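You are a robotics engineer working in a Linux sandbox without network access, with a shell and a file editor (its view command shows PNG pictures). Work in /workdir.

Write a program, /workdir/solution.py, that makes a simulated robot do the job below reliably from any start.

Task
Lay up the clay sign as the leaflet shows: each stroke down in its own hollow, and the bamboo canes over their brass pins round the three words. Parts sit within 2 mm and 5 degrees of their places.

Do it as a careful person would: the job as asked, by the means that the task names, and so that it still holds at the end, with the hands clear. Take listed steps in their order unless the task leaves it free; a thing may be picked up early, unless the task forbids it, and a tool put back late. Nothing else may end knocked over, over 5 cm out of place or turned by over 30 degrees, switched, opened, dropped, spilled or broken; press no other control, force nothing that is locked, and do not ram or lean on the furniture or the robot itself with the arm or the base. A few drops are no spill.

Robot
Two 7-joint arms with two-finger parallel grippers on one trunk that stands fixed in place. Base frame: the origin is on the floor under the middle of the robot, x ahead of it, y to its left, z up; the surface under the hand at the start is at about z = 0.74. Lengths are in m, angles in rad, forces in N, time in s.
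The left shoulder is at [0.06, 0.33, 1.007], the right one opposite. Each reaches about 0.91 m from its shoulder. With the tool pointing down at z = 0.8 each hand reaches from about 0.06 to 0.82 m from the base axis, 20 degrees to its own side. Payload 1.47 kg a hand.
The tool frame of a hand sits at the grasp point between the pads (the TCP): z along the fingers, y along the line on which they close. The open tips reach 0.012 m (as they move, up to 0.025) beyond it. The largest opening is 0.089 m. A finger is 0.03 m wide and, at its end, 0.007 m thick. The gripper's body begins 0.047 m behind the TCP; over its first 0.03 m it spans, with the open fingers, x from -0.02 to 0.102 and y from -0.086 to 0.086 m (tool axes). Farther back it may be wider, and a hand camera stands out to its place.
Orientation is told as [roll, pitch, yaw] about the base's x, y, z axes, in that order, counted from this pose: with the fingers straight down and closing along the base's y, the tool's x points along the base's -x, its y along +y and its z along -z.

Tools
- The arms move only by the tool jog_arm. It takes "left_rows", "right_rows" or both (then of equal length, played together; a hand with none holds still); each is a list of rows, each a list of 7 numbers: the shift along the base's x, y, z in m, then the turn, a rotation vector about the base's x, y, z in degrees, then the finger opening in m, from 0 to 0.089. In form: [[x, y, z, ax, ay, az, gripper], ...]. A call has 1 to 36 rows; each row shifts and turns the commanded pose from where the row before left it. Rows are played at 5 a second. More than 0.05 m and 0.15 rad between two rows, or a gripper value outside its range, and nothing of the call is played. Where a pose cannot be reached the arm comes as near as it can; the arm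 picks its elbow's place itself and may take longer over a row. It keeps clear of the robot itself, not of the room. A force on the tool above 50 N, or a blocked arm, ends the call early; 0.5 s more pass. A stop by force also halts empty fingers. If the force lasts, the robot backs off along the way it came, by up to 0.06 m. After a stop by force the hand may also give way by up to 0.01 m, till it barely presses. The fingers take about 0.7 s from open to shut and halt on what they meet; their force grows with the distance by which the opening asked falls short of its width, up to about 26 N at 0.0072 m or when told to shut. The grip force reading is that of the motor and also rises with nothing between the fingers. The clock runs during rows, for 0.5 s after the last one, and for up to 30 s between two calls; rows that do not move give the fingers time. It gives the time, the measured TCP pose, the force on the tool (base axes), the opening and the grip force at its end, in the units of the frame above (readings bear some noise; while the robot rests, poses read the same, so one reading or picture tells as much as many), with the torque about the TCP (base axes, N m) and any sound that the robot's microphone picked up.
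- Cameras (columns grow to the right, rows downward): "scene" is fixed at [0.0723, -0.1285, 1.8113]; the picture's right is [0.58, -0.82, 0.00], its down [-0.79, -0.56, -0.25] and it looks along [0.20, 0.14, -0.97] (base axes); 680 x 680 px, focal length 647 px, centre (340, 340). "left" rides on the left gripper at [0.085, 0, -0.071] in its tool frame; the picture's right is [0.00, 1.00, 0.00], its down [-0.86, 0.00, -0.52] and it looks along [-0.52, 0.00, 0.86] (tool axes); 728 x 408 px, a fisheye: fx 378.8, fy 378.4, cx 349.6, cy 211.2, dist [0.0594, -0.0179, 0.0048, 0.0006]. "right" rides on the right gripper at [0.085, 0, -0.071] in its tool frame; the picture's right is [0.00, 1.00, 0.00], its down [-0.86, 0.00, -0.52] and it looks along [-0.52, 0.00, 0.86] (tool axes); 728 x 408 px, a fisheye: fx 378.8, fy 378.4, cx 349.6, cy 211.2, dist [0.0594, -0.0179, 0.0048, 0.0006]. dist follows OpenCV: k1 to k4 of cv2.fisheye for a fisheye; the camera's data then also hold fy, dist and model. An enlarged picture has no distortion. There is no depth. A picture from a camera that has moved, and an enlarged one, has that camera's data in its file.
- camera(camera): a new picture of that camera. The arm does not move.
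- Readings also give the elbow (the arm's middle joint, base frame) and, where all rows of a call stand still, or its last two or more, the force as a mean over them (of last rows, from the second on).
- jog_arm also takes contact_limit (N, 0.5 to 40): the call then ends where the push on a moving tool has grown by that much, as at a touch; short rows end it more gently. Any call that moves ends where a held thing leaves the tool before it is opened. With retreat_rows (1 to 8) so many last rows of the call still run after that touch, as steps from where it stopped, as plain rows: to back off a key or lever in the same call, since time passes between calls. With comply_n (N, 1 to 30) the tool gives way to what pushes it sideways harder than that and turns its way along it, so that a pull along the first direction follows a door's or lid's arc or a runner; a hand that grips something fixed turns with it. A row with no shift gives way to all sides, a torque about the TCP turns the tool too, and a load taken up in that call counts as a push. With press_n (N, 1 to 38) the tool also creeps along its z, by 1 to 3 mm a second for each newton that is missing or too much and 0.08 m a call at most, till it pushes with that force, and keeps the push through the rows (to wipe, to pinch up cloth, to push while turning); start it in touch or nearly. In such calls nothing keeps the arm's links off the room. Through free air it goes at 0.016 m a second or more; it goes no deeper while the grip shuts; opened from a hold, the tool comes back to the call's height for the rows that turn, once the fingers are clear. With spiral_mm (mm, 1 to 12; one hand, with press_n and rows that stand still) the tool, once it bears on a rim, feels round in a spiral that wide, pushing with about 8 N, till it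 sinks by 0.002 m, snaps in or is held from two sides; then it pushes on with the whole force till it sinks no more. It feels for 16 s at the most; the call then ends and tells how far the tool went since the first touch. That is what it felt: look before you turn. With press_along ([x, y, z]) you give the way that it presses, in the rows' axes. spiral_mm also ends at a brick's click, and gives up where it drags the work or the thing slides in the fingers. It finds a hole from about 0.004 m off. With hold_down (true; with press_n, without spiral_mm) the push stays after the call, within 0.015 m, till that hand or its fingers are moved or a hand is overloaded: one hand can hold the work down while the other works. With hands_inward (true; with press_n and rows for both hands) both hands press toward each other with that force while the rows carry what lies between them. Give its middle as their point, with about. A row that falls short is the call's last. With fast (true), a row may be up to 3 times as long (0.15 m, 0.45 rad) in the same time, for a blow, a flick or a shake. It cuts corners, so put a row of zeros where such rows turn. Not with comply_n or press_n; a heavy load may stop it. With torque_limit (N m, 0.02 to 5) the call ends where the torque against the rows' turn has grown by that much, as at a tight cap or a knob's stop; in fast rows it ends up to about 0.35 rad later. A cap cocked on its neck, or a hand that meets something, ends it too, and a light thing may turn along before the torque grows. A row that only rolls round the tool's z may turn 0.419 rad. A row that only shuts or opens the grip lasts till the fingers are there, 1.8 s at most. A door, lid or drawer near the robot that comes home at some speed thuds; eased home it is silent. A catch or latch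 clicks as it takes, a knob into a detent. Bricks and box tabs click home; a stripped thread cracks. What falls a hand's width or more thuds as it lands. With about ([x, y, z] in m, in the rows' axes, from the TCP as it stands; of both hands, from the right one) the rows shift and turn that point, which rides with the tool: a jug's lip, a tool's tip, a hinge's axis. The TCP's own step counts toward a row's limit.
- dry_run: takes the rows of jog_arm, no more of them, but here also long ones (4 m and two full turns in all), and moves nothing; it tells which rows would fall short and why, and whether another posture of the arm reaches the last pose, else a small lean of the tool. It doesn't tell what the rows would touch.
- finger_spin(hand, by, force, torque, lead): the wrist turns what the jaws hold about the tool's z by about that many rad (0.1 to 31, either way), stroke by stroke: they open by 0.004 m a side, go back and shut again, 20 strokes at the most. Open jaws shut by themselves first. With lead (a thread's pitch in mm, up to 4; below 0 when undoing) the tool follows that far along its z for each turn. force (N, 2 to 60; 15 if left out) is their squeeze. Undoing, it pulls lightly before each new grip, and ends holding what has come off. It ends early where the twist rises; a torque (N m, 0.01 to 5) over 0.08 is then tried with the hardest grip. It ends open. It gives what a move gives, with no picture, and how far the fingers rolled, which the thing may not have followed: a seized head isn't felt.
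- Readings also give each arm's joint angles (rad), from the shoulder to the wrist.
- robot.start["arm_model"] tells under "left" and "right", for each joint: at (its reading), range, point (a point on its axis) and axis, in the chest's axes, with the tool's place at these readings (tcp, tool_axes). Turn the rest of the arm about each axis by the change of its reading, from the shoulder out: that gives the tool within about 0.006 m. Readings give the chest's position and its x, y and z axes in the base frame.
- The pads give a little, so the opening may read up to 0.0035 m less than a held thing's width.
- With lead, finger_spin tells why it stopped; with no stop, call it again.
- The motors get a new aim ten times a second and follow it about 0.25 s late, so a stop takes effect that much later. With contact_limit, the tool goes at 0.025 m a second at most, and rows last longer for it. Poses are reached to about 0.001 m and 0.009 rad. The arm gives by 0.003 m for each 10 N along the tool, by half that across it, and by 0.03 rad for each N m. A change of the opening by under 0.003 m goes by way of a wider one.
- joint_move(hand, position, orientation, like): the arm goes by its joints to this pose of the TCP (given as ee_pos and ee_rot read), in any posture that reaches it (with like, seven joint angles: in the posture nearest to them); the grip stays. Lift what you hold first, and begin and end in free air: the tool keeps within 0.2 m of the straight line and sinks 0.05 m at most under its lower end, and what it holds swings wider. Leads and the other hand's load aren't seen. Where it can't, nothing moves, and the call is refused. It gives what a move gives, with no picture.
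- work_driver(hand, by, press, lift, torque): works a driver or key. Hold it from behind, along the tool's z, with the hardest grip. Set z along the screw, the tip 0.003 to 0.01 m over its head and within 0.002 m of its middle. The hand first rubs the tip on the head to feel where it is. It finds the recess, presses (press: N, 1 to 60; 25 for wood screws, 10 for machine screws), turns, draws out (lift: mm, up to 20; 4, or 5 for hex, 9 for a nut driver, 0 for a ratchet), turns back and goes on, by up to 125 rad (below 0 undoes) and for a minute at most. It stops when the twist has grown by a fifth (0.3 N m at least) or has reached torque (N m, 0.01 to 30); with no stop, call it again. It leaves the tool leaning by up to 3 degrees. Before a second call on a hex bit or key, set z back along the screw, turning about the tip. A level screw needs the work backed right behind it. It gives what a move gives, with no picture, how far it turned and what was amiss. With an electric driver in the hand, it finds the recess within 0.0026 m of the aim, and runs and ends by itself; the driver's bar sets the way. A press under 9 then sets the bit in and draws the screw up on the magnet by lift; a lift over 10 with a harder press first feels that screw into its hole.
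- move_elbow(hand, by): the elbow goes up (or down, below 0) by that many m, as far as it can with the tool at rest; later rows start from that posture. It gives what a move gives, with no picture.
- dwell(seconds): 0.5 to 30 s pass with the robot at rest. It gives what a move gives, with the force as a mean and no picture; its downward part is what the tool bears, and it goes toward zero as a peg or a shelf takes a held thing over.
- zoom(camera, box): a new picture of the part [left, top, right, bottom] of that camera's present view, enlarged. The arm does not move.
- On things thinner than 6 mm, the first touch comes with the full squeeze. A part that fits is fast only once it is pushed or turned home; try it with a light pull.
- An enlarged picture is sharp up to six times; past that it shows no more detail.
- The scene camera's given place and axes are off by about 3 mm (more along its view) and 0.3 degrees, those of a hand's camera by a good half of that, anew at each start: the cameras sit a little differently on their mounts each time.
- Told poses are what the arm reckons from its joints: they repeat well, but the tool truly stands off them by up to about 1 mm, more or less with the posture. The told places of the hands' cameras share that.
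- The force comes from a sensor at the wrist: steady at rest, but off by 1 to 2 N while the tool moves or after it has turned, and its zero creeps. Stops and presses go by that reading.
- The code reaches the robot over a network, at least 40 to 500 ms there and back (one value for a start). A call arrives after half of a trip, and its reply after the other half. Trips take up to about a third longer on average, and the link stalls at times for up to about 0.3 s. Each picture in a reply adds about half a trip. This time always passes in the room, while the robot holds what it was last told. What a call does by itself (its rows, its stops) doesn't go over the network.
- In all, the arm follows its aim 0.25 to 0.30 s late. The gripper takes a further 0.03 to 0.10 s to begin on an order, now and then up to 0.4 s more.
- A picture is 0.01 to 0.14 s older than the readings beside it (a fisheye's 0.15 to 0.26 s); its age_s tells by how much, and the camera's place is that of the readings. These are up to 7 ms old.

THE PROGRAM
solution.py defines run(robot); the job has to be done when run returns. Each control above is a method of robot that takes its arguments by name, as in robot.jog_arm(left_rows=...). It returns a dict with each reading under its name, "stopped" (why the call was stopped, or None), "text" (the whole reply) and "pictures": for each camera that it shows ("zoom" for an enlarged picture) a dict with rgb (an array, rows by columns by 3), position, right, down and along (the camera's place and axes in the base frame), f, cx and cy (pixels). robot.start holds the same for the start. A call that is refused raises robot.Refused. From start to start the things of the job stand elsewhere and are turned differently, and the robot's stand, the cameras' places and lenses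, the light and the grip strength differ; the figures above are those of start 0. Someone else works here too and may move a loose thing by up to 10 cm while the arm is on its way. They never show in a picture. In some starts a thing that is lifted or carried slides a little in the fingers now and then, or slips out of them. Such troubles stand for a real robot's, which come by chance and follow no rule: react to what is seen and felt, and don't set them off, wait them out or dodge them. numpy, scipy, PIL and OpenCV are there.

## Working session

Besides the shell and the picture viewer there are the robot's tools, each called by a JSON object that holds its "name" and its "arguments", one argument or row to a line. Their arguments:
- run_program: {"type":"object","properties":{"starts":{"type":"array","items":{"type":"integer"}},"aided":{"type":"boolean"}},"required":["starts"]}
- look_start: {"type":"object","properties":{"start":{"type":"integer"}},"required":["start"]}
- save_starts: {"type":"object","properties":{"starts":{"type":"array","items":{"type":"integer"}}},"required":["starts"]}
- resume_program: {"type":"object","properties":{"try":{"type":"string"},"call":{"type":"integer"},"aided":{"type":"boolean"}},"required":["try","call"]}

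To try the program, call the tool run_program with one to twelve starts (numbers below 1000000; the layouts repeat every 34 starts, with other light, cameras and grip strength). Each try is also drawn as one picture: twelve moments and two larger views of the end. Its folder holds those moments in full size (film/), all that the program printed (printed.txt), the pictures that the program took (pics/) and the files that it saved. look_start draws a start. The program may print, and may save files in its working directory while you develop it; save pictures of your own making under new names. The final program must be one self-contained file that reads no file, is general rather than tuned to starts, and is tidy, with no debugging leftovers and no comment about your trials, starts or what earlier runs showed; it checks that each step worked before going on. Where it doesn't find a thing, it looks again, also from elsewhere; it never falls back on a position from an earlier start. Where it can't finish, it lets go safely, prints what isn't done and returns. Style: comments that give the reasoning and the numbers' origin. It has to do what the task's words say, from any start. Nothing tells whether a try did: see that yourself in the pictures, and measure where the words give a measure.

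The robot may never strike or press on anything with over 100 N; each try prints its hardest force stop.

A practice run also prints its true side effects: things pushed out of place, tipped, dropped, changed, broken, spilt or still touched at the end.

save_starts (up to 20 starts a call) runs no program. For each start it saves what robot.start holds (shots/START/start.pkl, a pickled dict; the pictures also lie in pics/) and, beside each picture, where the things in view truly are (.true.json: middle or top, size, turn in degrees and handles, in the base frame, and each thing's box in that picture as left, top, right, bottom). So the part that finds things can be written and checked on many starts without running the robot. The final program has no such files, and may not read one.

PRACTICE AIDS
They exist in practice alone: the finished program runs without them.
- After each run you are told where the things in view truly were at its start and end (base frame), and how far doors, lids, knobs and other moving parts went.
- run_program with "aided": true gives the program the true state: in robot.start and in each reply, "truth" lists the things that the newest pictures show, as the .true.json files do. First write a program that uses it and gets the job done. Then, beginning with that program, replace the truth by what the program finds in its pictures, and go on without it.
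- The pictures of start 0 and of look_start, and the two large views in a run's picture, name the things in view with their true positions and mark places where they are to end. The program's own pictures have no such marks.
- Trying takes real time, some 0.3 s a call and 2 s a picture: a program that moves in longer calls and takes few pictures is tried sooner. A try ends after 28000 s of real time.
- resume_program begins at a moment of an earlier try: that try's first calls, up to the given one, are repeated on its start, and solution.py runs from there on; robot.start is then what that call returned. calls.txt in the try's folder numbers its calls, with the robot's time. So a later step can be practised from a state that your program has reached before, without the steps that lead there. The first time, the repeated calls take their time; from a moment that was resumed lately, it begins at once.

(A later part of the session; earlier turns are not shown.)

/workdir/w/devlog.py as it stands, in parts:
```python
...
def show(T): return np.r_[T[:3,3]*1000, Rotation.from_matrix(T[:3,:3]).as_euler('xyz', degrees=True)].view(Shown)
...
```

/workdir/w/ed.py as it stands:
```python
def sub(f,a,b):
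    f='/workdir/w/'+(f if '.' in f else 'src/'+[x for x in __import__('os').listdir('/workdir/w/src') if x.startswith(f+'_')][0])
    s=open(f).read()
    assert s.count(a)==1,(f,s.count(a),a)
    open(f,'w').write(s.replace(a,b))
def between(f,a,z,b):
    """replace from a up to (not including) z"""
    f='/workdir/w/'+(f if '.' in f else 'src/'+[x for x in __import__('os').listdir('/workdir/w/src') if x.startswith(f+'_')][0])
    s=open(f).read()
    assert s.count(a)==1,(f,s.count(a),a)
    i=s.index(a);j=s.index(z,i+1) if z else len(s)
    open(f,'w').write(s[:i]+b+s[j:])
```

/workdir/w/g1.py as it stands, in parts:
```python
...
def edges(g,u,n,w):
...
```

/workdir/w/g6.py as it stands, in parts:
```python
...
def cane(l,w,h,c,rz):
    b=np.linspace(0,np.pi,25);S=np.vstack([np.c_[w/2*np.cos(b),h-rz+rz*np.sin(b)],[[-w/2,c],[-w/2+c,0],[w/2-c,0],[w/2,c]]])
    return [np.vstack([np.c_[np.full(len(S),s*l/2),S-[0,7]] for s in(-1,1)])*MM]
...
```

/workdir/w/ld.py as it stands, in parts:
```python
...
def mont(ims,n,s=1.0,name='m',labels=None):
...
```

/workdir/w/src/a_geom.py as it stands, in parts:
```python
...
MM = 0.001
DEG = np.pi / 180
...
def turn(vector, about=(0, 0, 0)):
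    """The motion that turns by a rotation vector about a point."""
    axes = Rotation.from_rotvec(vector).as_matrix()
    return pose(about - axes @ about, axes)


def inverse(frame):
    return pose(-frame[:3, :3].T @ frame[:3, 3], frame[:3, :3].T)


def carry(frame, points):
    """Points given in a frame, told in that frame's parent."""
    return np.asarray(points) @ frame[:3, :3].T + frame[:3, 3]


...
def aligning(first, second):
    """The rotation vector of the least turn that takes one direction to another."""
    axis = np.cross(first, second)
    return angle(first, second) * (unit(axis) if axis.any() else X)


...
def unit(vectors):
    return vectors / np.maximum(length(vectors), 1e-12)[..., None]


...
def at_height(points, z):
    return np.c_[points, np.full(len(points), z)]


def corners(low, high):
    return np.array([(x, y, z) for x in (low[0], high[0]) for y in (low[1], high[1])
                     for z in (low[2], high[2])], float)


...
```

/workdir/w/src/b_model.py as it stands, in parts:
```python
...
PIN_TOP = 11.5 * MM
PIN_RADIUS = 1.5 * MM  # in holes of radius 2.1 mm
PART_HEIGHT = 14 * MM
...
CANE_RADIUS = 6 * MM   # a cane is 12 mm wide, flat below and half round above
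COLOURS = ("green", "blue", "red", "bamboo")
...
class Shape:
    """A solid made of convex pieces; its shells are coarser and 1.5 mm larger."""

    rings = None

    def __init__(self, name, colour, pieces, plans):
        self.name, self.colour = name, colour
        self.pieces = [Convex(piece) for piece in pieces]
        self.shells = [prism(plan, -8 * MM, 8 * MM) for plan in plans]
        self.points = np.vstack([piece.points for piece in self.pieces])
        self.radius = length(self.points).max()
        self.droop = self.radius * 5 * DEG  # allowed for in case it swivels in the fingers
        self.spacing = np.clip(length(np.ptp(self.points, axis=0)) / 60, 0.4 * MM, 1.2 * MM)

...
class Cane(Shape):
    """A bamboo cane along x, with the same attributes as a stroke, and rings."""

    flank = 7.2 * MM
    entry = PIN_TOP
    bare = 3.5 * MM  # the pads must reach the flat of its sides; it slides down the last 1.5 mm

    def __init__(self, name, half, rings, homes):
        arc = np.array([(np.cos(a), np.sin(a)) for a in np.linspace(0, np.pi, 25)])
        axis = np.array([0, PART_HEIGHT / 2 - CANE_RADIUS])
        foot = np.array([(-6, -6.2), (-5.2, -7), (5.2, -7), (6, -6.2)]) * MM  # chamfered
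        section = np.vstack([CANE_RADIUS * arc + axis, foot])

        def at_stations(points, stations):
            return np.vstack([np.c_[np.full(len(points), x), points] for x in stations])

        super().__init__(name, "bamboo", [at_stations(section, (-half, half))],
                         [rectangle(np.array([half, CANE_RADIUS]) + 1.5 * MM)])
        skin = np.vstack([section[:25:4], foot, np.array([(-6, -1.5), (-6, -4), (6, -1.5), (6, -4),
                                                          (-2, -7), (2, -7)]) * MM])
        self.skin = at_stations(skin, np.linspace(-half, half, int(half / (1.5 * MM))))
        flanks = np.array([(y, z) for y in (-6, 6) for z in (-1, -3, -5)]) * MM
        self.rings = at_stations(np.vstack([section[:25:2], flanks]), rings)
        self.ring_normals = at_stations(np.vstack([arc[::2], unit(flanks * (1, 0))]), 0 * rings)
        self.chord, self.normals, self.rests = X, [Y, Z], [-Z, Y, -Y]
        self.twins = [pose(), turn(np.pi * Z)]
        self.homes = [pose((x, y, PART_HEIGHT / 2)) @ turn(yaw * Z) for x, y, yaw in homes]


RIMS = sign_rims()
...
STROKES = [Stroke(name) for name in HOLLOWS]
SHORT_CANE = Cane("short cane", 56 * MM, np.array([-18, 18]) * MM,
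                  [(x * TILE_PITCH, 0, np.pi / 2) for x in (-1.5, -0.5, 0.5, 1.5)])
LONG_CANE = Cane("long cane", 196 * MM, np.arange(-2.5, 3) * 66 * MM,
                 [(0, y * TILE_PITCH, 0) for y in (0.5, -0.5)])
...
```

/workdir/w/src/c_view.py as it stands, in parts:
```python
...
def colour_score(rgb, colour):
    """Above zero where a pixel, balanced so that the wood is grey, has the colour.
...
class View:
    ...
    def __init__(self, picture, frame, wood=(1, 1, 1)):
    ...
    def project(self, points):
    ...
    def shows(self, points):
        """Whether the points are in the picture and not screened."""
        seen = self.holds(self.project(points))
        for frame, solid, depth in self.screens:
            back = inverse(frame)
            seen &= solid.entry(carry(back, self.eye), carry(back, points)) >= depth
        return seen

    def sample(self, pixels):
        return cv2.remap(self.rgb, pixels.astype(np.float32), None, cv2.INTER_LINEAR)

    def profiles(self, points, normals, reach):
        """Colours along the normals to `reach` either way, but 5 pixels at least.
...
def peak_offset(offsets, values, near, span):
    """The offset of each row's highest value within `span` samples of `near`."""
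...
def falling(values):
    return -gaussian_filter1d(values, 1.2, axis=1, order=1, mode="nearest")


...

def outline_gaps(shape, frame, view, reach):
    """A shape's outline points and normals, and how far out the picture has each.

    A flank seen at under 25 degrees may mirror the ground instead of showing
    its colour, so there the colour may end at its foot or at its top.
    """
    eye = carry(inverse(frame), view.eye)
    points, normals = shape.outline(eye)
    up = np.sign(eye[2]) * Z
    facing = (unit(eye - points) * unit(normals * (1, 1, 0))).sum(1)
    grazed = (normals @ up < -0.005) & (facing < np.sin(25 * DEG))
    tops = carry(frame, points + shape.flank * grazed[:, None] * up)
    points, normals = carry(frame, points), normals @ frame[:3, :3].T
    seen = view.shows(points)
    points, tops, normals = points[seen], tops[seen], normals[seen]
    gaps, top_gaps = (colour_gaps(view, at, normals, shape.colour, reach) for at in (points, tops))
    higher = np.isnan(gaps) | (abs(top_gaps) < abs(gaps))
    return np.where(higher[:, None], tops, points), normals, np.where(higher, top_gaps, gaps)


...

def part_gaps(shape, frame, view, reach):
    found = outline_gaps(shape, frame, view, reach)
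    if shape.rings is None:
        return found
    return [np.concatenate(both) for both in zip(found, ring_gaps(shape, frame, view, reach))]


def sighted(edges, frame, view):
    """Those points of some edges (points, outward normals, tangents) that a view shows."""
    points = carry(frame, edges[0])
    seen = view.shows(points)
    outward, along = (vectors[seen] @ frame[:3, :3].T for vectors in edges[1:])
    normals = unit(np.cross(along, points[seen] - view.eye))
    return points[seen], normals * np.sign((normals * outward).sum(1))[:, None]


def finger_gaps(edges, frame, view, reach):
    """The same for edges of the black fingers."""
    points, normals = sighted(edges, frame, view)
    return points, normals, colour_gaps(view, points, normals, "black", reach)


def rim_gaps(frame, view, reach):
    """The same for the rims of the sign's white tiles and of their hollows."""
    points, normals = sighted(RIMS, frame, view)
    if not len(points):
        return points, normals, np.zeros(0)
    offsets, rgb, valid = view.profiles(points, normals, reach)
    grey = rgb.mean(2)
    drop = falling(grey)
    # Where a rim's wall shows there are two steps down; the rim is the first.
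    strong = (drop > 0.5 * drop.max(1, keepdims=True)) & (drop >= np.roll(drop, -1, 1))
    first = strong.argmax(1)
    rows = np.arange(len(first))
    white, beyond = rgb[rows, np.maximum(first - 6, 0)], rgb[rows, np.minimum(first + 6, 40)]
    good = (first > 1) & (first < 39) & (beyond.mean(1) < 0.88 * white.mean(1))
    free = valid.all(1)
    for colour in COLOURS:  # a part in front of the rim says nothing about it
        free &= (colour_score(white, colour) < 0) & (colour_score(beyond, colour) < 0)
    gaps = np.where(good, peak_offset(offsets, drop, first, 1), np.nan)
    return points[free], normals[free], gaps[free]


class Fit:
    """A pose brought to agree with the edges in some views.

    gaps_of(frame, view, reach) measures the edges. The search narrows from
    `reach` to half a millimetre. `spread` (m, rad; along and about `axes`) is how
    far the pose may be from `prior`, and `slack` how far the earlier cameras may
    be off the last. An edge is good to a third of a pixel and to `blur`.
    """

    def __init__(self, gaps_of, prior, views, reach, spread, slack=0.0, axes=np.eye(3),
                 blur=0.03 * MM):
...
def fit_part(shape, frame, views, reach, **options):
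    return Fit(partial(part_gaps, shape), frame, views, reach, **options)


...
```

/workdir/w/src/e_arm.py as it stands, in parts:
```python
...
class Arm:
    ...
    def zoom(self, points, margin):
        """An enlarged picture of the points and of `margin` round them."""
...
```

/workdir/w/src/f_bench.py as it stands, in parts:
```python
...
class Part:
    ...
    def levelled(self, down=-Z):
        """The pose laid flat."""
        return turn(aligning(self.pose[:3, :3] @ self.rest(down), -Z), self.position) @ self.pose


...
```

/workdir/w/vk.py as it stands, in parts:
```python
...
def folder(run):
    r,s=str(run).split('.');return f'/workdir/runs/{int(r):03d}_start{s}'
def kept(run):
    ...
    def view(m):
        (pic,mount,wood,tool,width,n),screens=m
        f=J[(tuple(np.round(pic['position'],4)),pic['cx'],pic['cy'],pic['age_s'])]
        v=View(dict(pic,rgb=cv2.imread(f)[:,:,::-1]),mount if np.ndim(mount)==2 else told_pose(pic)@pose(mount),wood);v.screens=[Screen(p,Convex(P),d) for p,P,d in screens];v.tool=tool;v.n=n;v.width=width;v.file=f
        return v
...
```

View /workdir/w/m.png

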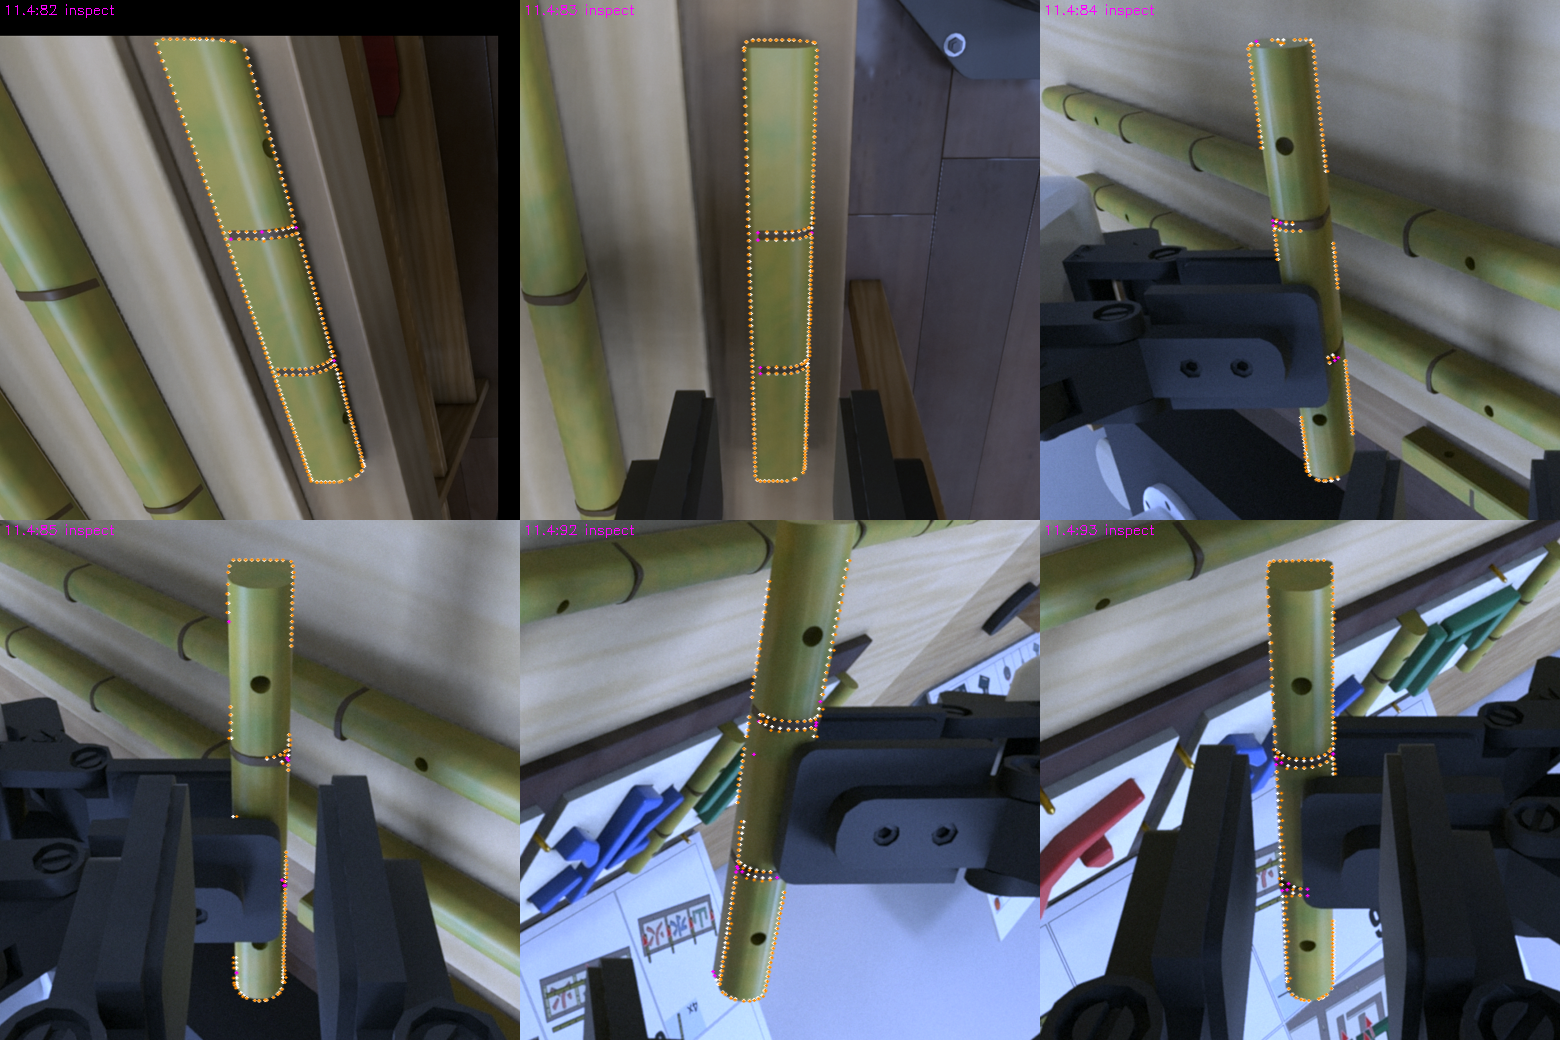

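```bash
cd /workdir/w; cat > e3.py <<'E'
from ed import *
between('c','def part_gaps','def finger_gaps','''def sighted(edges, frame, view):
    """Those points of some edges (points, outward normals, tangents) that a view shows."""
    points = carry(frame, edges[0])
    seen = view.shows(points)
    outward, along = (vectors[seen] @ frame[:3, :3].T for vectors in edges[1:])
    normals = unit(np.cross(along, points[seen] - view.eye))
    return points[seen], normals * np.sign((normals * outward).sum(1))[:, None]


def hole_gaps(shape, frame, view, reach):
    """The same for the rims of a cane's holes, which tell which side is up."""
    facing = unit(carry(inverse(frame), view.eye) - shape.holes[0])[:, 2] > 0.45
    points, normals = sighted([column[facing] for column in shape.holes], frame, view)
    return points, normals, dark_gaps(view, points, normals, min(reach, 2 * MM))[0]


def part_gaps(shape, frame, view, reach):
    kinds = [outline_gaps] + [ring_gaps, hole_gaps] * isinstance(shape, Cane)
    found = [gaps_of(shape, frame, view, reach) for gaps_of in kinds]
    return [np.concatenate(column) for column in zip(*found)]


''')
between('c','def rim_gaps','class Fit','''def rim_gaps(frame, view, reach):
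    """The same for the rims of the sign's white tiles and of their hollows."""
    points, normals = sighted(RIMS, frame, view)
    gaps, free, sides = dark_gaps(view, points, normals, reach)
    for colour in COLOURS:  # a part in front of the rim says nothing about it
        free &= (colour_score(sides, colour) < 0).all(0)
    return points[free], normals[free], gaps[free]


''')
sub('c','def outline_gaps','''def dark_gaps(view, points, normals, reach):
    """How far out along each normal it gets darker, which profiles are whole, and the
    colours on both sides. Where a rim's wall shows there are two steps; the rim is the first.
    """
    if not len(points):
        return np.zeros(0), np.zeros(0, bool), np.zeros((2, 0, 3))
    offsets, rgb, valid = view.profiles(points, normals, reach)
    drop = falling(rgb.mean(2))
    strong = (drop > 0.5 * drop.max(1, keepdims=True)) & (drop >= np.roll(drop, -1, 1))
    first = strong.argmax(1)
    sides = rgb[np.arange(len(first)), np.clip([first - 6, first + 6], 0, 40)]
    good = (first > 1) & (first < 39) & (sides[1].mean(1) < 0.88 * sides[0].mean(1))
    return np.where(good, peak_offset(offsets, drop, first, 1), np.nan), valid.all(1), sides


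def outline_gaps''')
sub('b','''    rings = None

''','')
sub('b','with the same attributes as a stroke, and rings.','with the same attributes as a stroke, and rings and holes.')
sub('b','def __init__(self, name, half, rings, homes)','def __init__(self, name, half, hole, rings, homes)')
sub('b','''        self.chord, self.normals, self.rests = X''','''        radial = np.tile(at_height(np.vstack([arc[:-1:3], -arc[:-1:3]]), 0), (2, 1))
        rims = HOLE_RADIUS * radial + np.repeat([-hole * X, hole * X], 16, axis=0)
        rims[:, 2] = axis[1] + np.sqrt(CANE_RADIUS ** 2 - rims[:, 1] ** 2)
        self.holes = rims, -radial, np.cross(Z, radial)
        self.chord, self.normals, self.rests = X''')
sub('b','PIN_RADIUS = 1.5 * MM  # in holes of radius 2.1 mm','HOLE_RADIUS = 2.1 * MM  # for pins of radius 1.5 mm')
sub('b','"short cane", 56 * MM, ','"short cane", 56 * MM, 36 * MM, ')
sub('b','"long cane", 196 * MM, ','"long cane", 196 * MM, 126 * MM, ')
between('b','PINS = ',None,'''PINS = np.array([carry(home, side * cane.hole * X)[:2] for cane in (SHORT_CANE, LONG_CANE)
                 for home in cane.homes for side in (-1, 1)])
''')
sub('b','self.holes = rims, -radial, np.cross(Z, radial)','self.hole, self.holes = hole, (rims, -radial, np.cross(Z, radial))')
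E
python e3.py; cat > t15.py <<'E'
from vk import *
blur=float(sys.argv[1])*MM
for run in sys.argv[2:]:
  for k in kept(run):
    sh=k['shape'];F=k['pose']
    if not isinstance(sh,Cane): continue
    if k['tag']=='inspect' and (sh is LONG_CANE or abs(F[2,2])<.9):
        V=k['get']();up=turn(aligning(F[:3,2],Z),F[:3,3])@F
        if abs(F[2,2]-.7)<.15: continue
        fits=[fit_part(sh,up@turn(r*DEG*X),V,8*MM,spread=(.01,.1),slack=.3*MM,blur=blur) for r in (0,90,-90)]
        b=min(fits,key=lambda f:f.misfit);fl=fit_part(sh,Part(sh,b.pose).levelled(),V,1.5*MM,spread=(.01,(0,0,.1)),slack=.3*MM,blur=blur)
        H=''
        for v in V:
            P,N,G=hole_gaps(sh,fl.pose,v,1.5*MM);m=np.isfinite(G)
            if m.sum()>8: H+=str((np.linalg.lstsq(np.c_[(N@F[:3,:3])[m,:2],np.ones(m.sum())],G[m],rcond=None)[0]*(np.sign(carry(inverse(F),P)[0,0]),1,1)/MM).view(Shown))
        print(run,k['n'],sh.name[0],np.array([f.misfit for f in fits]).view(Shown),f'tilt {Part(sh,b.pose).tilt/DEG:.0f} flat {fl.misfit:.1f} {fl.agreement:.2f}',(inverse(k['sign'])@fl.pose)[:3,3].__truediv__(MM).view(Shown),H)
    if k['tag']=='seated' and sh is LONG_CANE: print('    seated',k['n'],show(inverse(k['prior'])@F).view(Shown))
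E
python t15.py 0.08 11.4 11.7 11.15 11.19 11.27
```

```text
11.4 81 s [11 6.4 9.8] tilt 2 flat 5.8 0.84 [-37.7 -259.9 -7.2] [-0.1 0 -0.1]
11.4 83 s [19.5 2.4 5.3] tilt 1 flat 2.4 0.95 [-37.8 -259.2 -7.5] [0 -0.4 -0.1]
11.4 91 s [9.9 5.9 3.7] tilt 1 flat 3.7 0.86 [129.3 -258 -7.9] [-0.2 -0.2 0.1]
11.4 95 s [12.8 5.1 2] tilt 0 flat 2.1 0.95 [-1.6 -118.2 -1.9] [0 -0.3 0.1]
11.4 105 l [2.7 13.7 11.3] tilt 0 flat 2.8 0.93 [-4.6 -161.7 1.4] [0 -0.1 0.3][0 0.1 0.2]
    seated 107 [0.1 0.5 0 0 0 -0.2]
11.4 109 l [2.1 13.6 11.5] tilt 1 flat 2.2 0.95 [2.7 -208.1 1] [0.3 0 0.3][0 0 0.2]
    seated 111 [0 0.3 0 0 0 0.1]
    seated 113 [0.4 -0.4 0 0 0 0.1]
    seated 113 [0.4 -1.4 0 0 0 0.1]
11.7 90 l [3.9 10.5 12.4] tilt 1 flat 3.8 0.88 [-23.4 -166.1 -0.2] [0.1 -0.1 0.2]
    seated 93 [0.4 1.3 0 0 0 -0.4]
11.7 95 l [6.4 7.3 7.4] tilt 10 flat 7.0 0.78 [0.4 63.9 7.3] [0.2 0.3 0.2][-0.2 0.4 0.2]
11.7 98 l [6.6 6 5.9] tilt 2 flat 5.8 0.81 [0.3 63.8 7.1] 
11.7 101 l [5.1 6.7 7.8] tilt 7 flat 7.2 0.75 [-0.1 63.5 7.6] [0.2 0.4 0.2][-0.2 0.3 0.2]
11.7 104 l [8.6 5.6 5.5] tilt 7 flat 5.3 0.83 [0.1 63.9 7.4] 
11.7 119 l [2.8 12.7 7.6] tilt 8 flat 6.4 0.77 [-0.6 63.6 7.4] 
11.7 122 l [4.7 4.3 8.2] tilt 12 flat 8.7 0.74 [-0.4 64.2 6.5] 
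11.7 125 l [1.8 13.3 11.3] tilt 1 flat 1.8 0.96 [2.2 -208.1 0.3] [0.1 0 0.1]
    seated 127 [-0.3 0.3 0 0 0 0.5]
11.7 129 l [3.1 7 4.3] tilt 5 flat 4.0 0.90 [-0.1 -62.8 7.7] 
    seated 132 [-0.2 0.7 0 0 0 -0.1]
    seated 134 [-0.1 -0.3 0 0 0 0]
    seated 134 [-0.5 -1.2 0 0 0 0]
11.15 100 l [2.4 11.9 12.8] tilt 1 flat 2.5 0.95 [-4.1 -161.1 -0.3] [-0.1 0.1 0.2]
    seated 102 [0.4 0.6 0 0 0 -0.1]
11.15 104 l [2.4 12.6 16.5] tilt 1 flat 2.6 0.94 [-14.3 -237.9 -0.4] 
11.15 111 l [2.6 11.3 15.1] tilt 1 flat 2.7 0.95 [-3.3 -117 -0.2] [0.4 0.3 0.2][-0.1 -0.1 0.1]
    seated 113 [0 -0.9 0 0 0 0]
    seated 115 [0.1 -0.6 0 0 0 0.1]
    seated 115 [-0.3 -1.5 0 0 0 0]
11.19 89 l [2.8 12 12.7] tilt 1 flat 2.6 0.93 [-4.8 -162.5 -0.1] [0.1 0.1 0.2]
    seated 91 [0.7 0.9 0 0 0 -0.2]
11.19 93 l [2.4 13 13.3] tilt 1 flat 2.6 0.93 [1.5 -209.2 0.6] 
    seated 95 [0.3 -1.5 0 0 0 0]
    seated 97 [0.3 -0.4 0 0 0 0]
    seated 97 [-0.2 -1.8 0 0 0 0]
11.19 99 l [2.6 5.9 3.5] tilt 5 flat 3.6 0.92 [0.2 -63.4 8.2] [-0.3 0.7 0][0 0.4 0.2]
11.19 102 l [3.9 5.3 7.4] tilt 0 flat 3.7 0.90 [-0.3 -63.7 7.9] 
11.19 105 l [2.8 4.8 8.5] tilt 7 flat 3.5 0.90 [0 -63.6 7.3] 
    seated 108 [0.1 -0.4 0 0 0 0]
    seated 108 [-0.2 -1.6 0 0 0 0.1]
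11.19 110 l [2.7 5.2 3.3] tilt 5 flat 3.8 0.91 [-0.2 -63.6 7.6] [-0.3 0.6 0.1][-0.1 0.5 0.2]
11.19 113 l [3.3 4.9 7.2] tilt 2 flat 3.8 0.90 [-0.3 -63.6 7.5] 
    seated 116 [0.2 -0.4 0 0 0 0]
    seated 116 [-0.1 -1.4 0 0 0 0]
11.27 98 l [3 13.3 14] tilt 1 flat 2.9 0.93 [-4.2 -160.1 0.6] 
    seated 100 [0.6 0.3 0 0 0 -0.1]
11.27 102 l [3.4 13.4 14.5] tilt 1 flat 3.3 0.92 [2.2 -207.4 1.1] 
    seated 104 [0.3 -0.6 0 0 0 -0.5]
11.27 106 l [4.5 14.8 7.9] tilt 1 flat 4.5 0.84 [-0.2 -63 7.5] [0 0.5 0.2][0.1 0.3 0.2]
    seated 109 [0.5 -0.4 0 0 0 0]
    seated 109 [0 -1.7 0 0 0 0]
```

```bash
cd /workdir/w; cat > t16.py <<'E'
from vk import *
K=[k for k in kept('11.19') if k['n']==97]
for k in K: print(k['shape'].name,((k['pose']-k['prior'])[:3,3]/MM).view(Shown))
v=K[-1]['get']()[0];print(v.eye,v.size,v.focal,K[-1]['sign'][:3,3])
im=cv2.resize(np.clip(v.rgb,0,255).astype(np.uint8),None,fx=5,fy=5,interpolation=cv2.INTER_CUBIC)
for k in K[-6:]:
    v=k['get']()[0];P,N,G=part_gaps(k['shape'],k['prior'],v,2*MM)
    for a in v.project(P): cv2.circle(im,tuple(np.int32(a*5+2)),1,(255,0,255),-1)
P,N,G=rim_gaps(k['sign'],v,1*MM)
for a in v.project(P): cv2.circle(im,tuple(np.int32(a*5+2)),2,(255,0,0),-1)
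u=v.project(P)*5;print(u.min(0),u.max(0))
cv2.imwrite('m.png',im[max(int(u[:,1].min())-220,0):int(u[:,1].max())+260,1100:2600,::-1])
E
python t16.py
```

```text
angled green stroke [0.1 0.2 0]
long green stroke [-0.7 0.6 0]
short green stroke [0.1 0.3 0]
angled blue stroke [1 0 0]
hooked blue stroke [0.9 0.4 0]
curved blue stroke [0.9 0.8 0]
short blue stroke [-0.1 0.5 0]
long red stroke [-0.6 0.2 0]
curved red stroke [-0.1 0.3 0]
short red stroke [-0.3 0.5 0]
drop red stroke [-0.3 0.1 0]
short cane [-0.3 1.1 0]
short cane [-0.7 0.4 0]
short cane [0.2 -0.2 0]
short cane [-0.8 -0.6 0]
long cane [-0.4 -0.3 0]
long cane [-1.8 0.2 0]
[0.58 0.11 1.03] [728 728] [429.3 429.3] [0.48 0.11 0.75]Traceback (most recent call last):
  File "/workdir/w/t16.py", line 11, in <module>
    u=v.project(P)*5;print(u.min(0),u.max(0))
                           ~~~~~^^^
    return umr_minimum(a, axis, None, out, keepdims, initial, where)
ValueError: zero-size array to reduction operation minimum which has no identity
```

```bash
cd /workdir/w; sed -i 's/^P,N,G=rim_gaps/v.screens=v.screens[:9];P,N,G=rim_gaps/' t16.py; python t16.py | tail -1
```

```text
[ 560.82 1462.43] [3280.24 2194.15]
```

View /workdir/w/m.png

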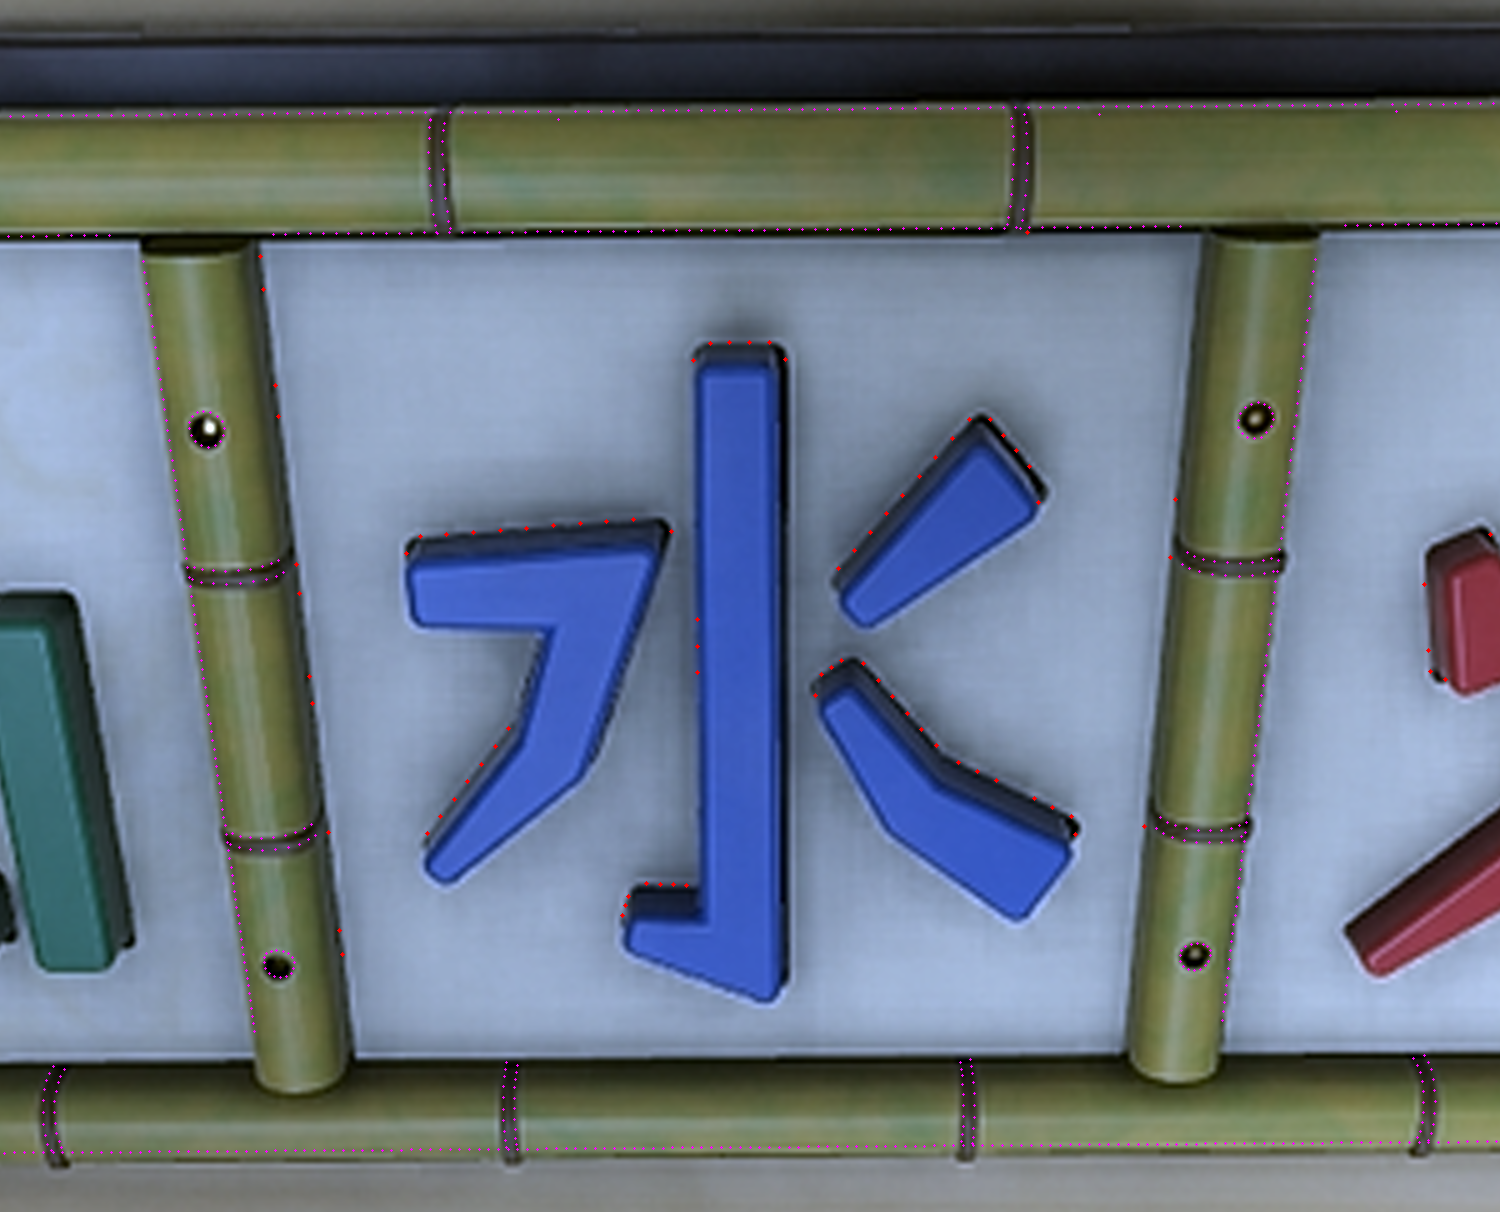

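```bash
cd /workdir/w; cat > t17.py <<'E'
from vk import *
ims=[];O=[]
for run in ('11.4','11.7','11.15','11.27'):
  for k in kept(run):
    if k['tag']!='inspect' or k['shape'] is not SHORT_CANE: continue
    F=k['pose']
    for v in k['get']():
        e=carry(inverse(F),v.eye)
        for s in (-1,1):
            d=unit(e-s*.056*X)
            if abs(d[0])>.3 and v.shows(carry(F,s*.056*X+corners((0,-.006,-.007),(0,.006,.007)))).all():
                y,z=np.meshgrid(np.linspace(-10,10,301),np.linspace(10,-10,301))
                im=np.clip(v.sample(v.project(carry(F,np.dstack([0*y+s*56,y,z])*MM)))*1.3,0,255).astype(np.uint8)
                for p in SHORT_CANE.points: cv2.circle(im,(int(150.5+p[1]/MM*15),int(150.5-p[2]/MM*15)),1,(255,0,255),-1)
                ims.append((s*d[0],im,f'{run}:{v.n} {s*d[0]:.2f}'))
ims.sort(key=lambda a:-a[0]);ims=ims[:5]+ims[5::6][:10]
mont([a[1] for a in ims],5,labels=[a[2] for a in ims])
E
python t17.py
```

```text
(no output)
```

View /workdir/w/m.png

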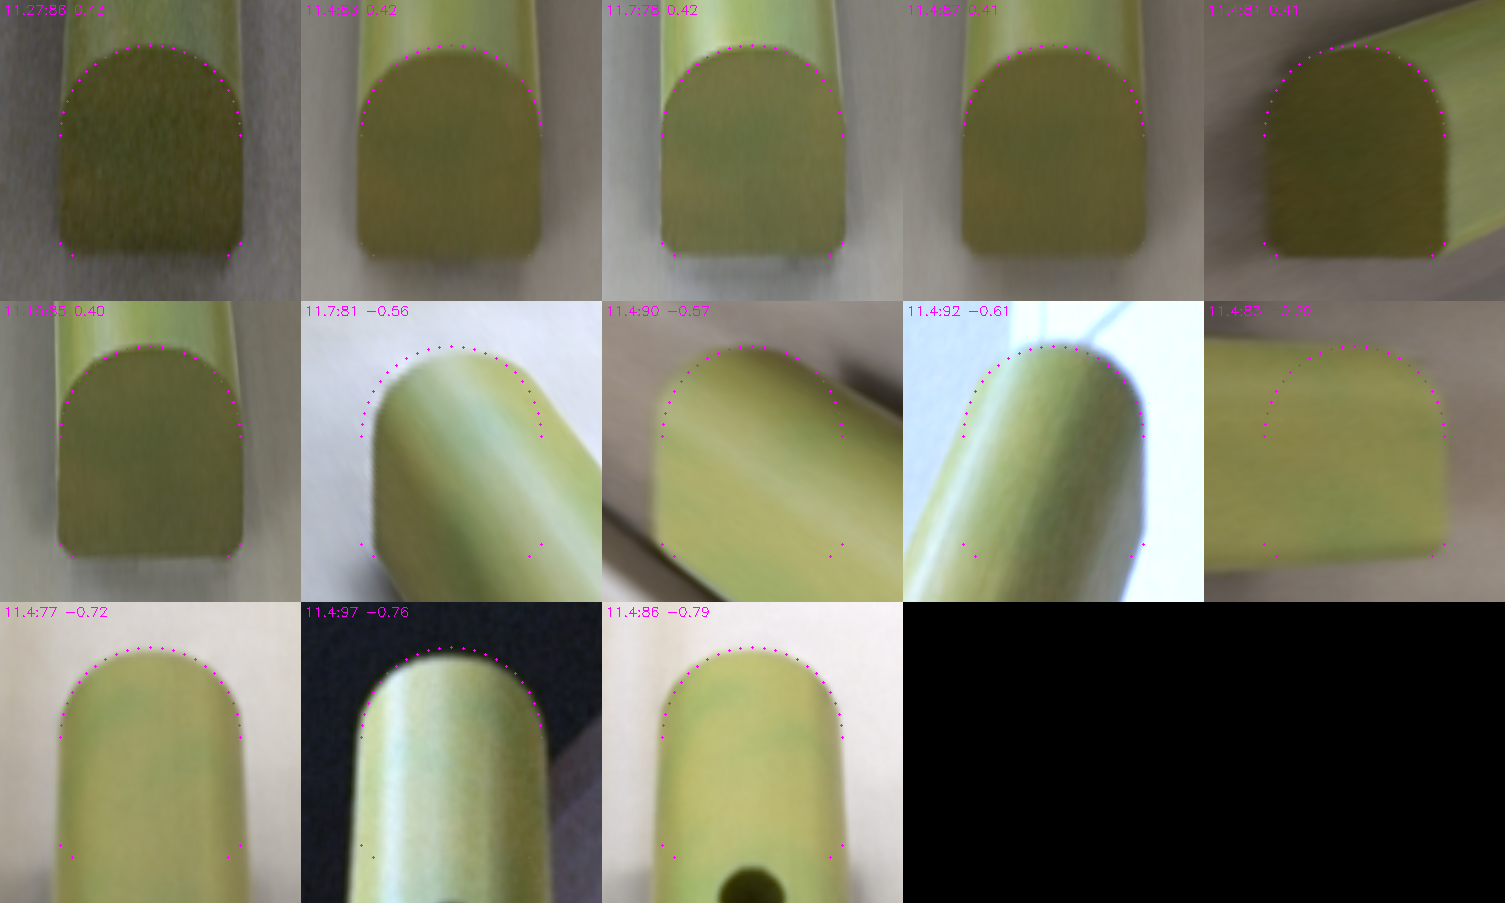

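```bash
cd /workdir/runs; grep -H "mount" 011*/log.txt; head -42 011_start24/log.txt | grep -v "doubt\|lacks" | cut -c1-150; for s in 4 7 15 19 24 27; do echo $s $(grep -o "tap [-0-9.]* short [-0-9.]*" 011_start$s/log.txt | awk '{print $4}'); done
```

```text
011_start15/log.txt:4 mount left [2.4 -1.4 0.7 0 0 0] 1.00
011_start15/log.txt:7 mount right [1.4 -0.2 -1.8 0 0 0] 1.00
011_start19/log.txt:3 mount left [1.7 -1.1 0.8 0 0 0] 1.00
011_start19/log.txt:9 mount right [-3.2 1.7 2.5 0 0 0] 0.96
011_start24/log.txt:3 mount left [1.3 1.7 6.2 0 0 0] 0.85
011_start24/log.txt:8 mount right [-1.3 -0.1 2.2 0 0 0] 0.98
011_start27/log.txt:3 mount left [0.7 0.9 -0.3 0 0 0] 0.78
011_start27/log.txt:8 mount right [1.2 0.7 -1.8 0 0 0] 0.78
011_start4/log.txt:3 mount left [0.5 -1.1 -2 0 0 0] 1.00
011_start4/log.txt:7 mount right [1.2 -0.3 0.4 0 0 0] 0.83
011_start7/log.txt:4 mount left [3 -0.4 -2.8 0 0 0] 1.00
011_start7/log.txt:8 mount right [1.5 0.1 -1.1 0 0 0] 1.00
1 straightened left [ 0.7 -0.5 -0.4  2.1 -0.2  1.5 -2.7]
3 mount left [1.3 1.7 6.2 0 0 0] 0.85
3 sign [524.7 209.8 756.5 0 0 -89.9]
6 straightened right [ 0.7 -0.1 -0.2  1.9 -0.   1.3 -2.6]
8 mount right [-1.3 -0.1 2.2 0 0 0] 0.98
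16 leaflet [ 119. -220.  222.]
22 found short cane [265.2 -90.6 749.9 -91.6 -0.3 82.3] err [1.2 -0.6 3.9] tilt 90 #21
50 ===== angled green stroke try 0
62 inspect 0.90 free 3.2/0.5 flat 3.8 by 3  [547.8 519.4 757.3 0 0 -108.2] err [0.1 -0.3 4.3] tilt 0 #30
62 plan left w10.7 c0.27 spin129 [10.1 -9.2 23.2 0 0 0.5]
68 closed 10.8 of 10.7 [0 -0.6 -0.6 -0.1 0.5 0]
73 sight s0.99/161 p1.00/131 0.5 0.4 moved [0 0 0 0 0 -0.6] true [0.9 0 4.1] tilt 1 #31
78 tap 0.0 short 0.0 [0.3 0 0 0.1 -0.1 -0.3]
83 in place? angled green stroke p0.97/93 gap 0.8 #32
83 ===== long green stroke try 0
90 inspect 0.87 free 2.9/1.0 flat 3.8 by 6  [382.6 553 757.4 0 0 90.4] err [-0.4 0 4.4] tilt 0 #34
90 plan left w10.9 c0.18 spin214 [0 0 23.2 0 0 90]
98 closed 11.2 of 10.9 [0.4 0.7 0.4 -0.1 0 -0.1]
102 sight s1.00/189 p1.00/57 0.3 0.2 moved [-0.3 0 0 0 0 -0.1] true [0.6 0.5 4.1] tilt 0 #35
107 tap 0.0 short 3.7 [0.3 0.4 -3.7 0.3 -0.1 -0.1]
109 sight s0.98/192 p1.00/57 0.3 0.3 moved [0 0 0 0 0 0] true [1 0 4.6] tilt 0 #36
115 tap 0.0 short 0.2 [0.2 -0.4 -0.2 -0.1 0 0]
120 in place? long green stroke p0.98/50 gap 0.7 #37
120 ===== short green stroke try 0
120 !!! short green stroke: neither hand can reach it; looking again
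135 ===== short green stroke try 1
135 !!! short green stroke: neither hand can reach it; looking again
154 ===== short green stroke try 2
154 !!! short green stroke: neither hand can reach it; looking again
4 0.0 -0.2 0.2 4.6 0.1 0.3 0.7 -0.3 0.3 0.2 0.4 -0.3 1.2 -0.0 1.8 2.3 0.2 1.0
7 0.0 0.3 0.2 -0.2 -0.3 0.6 0.3 -1.0 -0.8 1.8 0.5 1.7 0.5 2.2 0.4 9.3 1.1 2.1 0.5
15 0.1 -0.7 0.5 -0.3 -0.3 -0.4 4.2 3.8 4.0 4.3 2.7 0.4 0.9 -0.3 0.5 0.1 0.5 0.9 2.1 2.7 2.6 2.6 2.2 1.8 2.9 3.1 2.8 11.2 2.6 0.9
19 0.3 0.4 0.3 2.9 1.8 -0.3 -0.6 -0.3 -0.2 -0.3 -0.5 0.1 1.7 2.0 1.7 1.8 1.5 1.3
24 0.0 3.7 0.2 0.3 -0.7 0.5 0.9 0.6 0.5 -0.2 3.4 -0.9 0.0
27 -0.4 -0.5 0.1 -0.1 0.3 0.6 -0.2 0.1 -0.7 -0.5 -0.4 1.6 1.2 1.5 1.3 1.6 1.2
```

```bash
cd /workdir/w; cat > t18.py <<'E'
from vk import *
ims=[];lab=[]
for run in ('11.24','11.27','11.4','11.15'):
    for f in sorted(glob.glob(folder(run)+'/pics/*zoom.png'))[:2]:
        im=cv2.imread(f)[:,:,::-1];ims.append(cv2.resize(im,(390,390),interpolation=cv2.INTER_AREA));lab.append(run)
mont(ims,4,labels=lab)
E
python t18.py; awk '/===== short blue/{p=1} /===== long red/{p=0} p' ../runs/011_start15/log.txt | cut -c1-140
```

```text
220 ===== short blue stroke try 0
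231 inspect 0.88 free 4.3/0.4 flat 4.4 by 7  [241.5 -104.1 753 0 0 -78.8] err [-0.5 1.2 0] tilt 0 #54
231 plan right w12.3 c1.04 spin259 [5.4 4.2 23.2 0 0 -130.6]
237 closed 13.0 of 12.3 [0.9 0.5 0.2 0 0.1 0.1]
242 sight s0.97/251 p0.65/37 11.6 10.9 moved [0.1 0 0 0 0 0] true [1.4 1.3 -0.4] tilt 0 #55
247 tap 0.0 short 4.2 [0 -0.6 -4.2 -0.2 -0.1 -0.1]
248 sight s0.98/252 p0.64/39 12.1 11.9 moved [-0.4 0.1 0 0 0 0.1] true [0.9 1.9 -0.3] tilt 2 #56
253 tap 0.0 short 3.8 [-0.7 -0.8 -3.8 -0.2 -0.1 0.1]
255 sight s0.98/247 p0.59/41 12.6 11.4 moved [-0.3 0 0 0 0 -0.2] true [1.9 2.2 -0.6] tilt 3 #57
259 tap 0.0 short 4.0 [-0.2 -0.6 -4 -0.2 -0.1 0.4]
261 sight s0.97/242 p0.62/37 13.1 12.9 moved [-0.6 0 0 0 0 -0.2] true [1 1.8 -1.2] tilt 3 #58
266 tap 1.5 short 4.3 [0 -0.1 -4.3 -0.2 -0.1 0.1]
267 sight s0.97/249 p0.68/37 12.2 11.4 moved [-0.1 0 0 0 0 -0.3] true [1.8 1.5 -1.3] tilt 4 #59
272 tap -1.5 short 2.7 [0.3 -0.4 -2.7 -0.2 -0.2 0.4]
274 !!! short blue stroke: it doesn't go in; looking again
275 set down at [336 -128 752.6 0 0 -90.5]
285 ===== short blue stroke try 1
290 inspect 0.78 free 7.5/1.0 flat 8.2 by 2  [336 -129.2 753.6 0 0 -83.8] err [-1 1 0.6] tilt 0 #61
290 plan right w12.3 c1.09 spin249 [6.7 5.7 23.2 0 0 -130.6]
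297 closed 13.0 of 12.3 [0.3 0.2 0.1 0.4 -0.3 0]
301 sight s0.99/252 p1.00/39 2.1 1.3 moved [-0.1 0 0 0 0 -0.3] true [0.7 0.5 0.7] tilt 1 #62
306 tap 0.0 short 0.4 [0.2 -0.2 -0.4 -0.1 -0.1 0.2]
310 in place? short blue stroke p0.92/36 gap 0.9 #63
```

View /workdir/w/m.png

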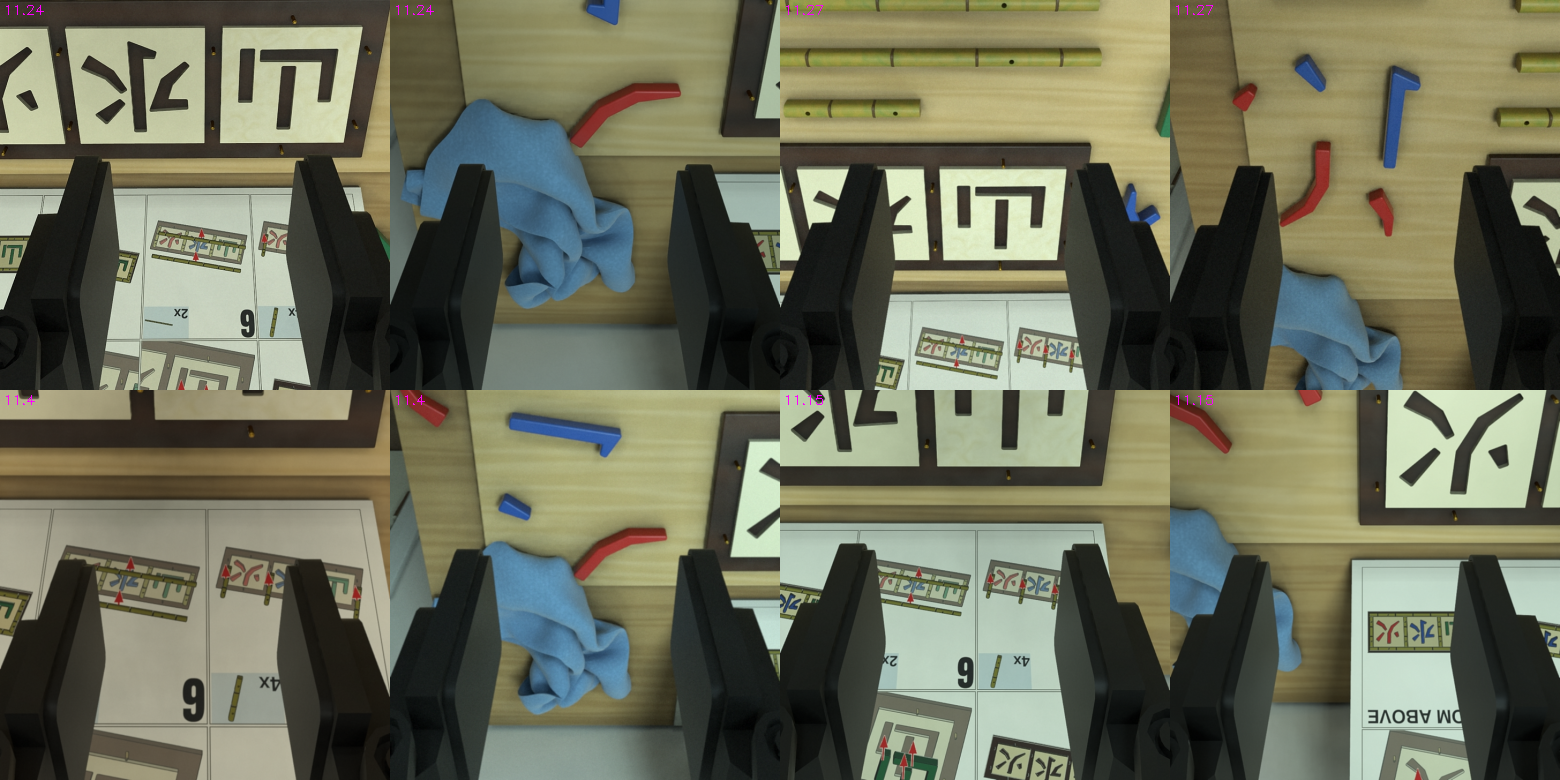

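```bash
cd /workdir/w; cat > t19.py <<'E'
from vk import *
C=[]
for run in ('11.24','11.7','11.19','11.15','11.4','11.27','9.15','9.5'):
  for k in kept(run):
    if k['tag']=='wide' and k['sign'] is not None:
        e=np.array(k['views'][0][0][0]['position'])-k['sign'][:3,3]
        if abs(e[1])>.3: C.append((e[0],run,k))
C.sort(key=lambda c:-c[0]);C=C[:1]+C[7:8]+C[8:10]
mont([np.clip(c[2]['get']()[0].rgb,0,255).astype(np.uint8) for c in C],2,labels=[f'{c[1]} {c[0]:.2f}' for c in C])
E
python t19.py
```

```text
(no output)
```

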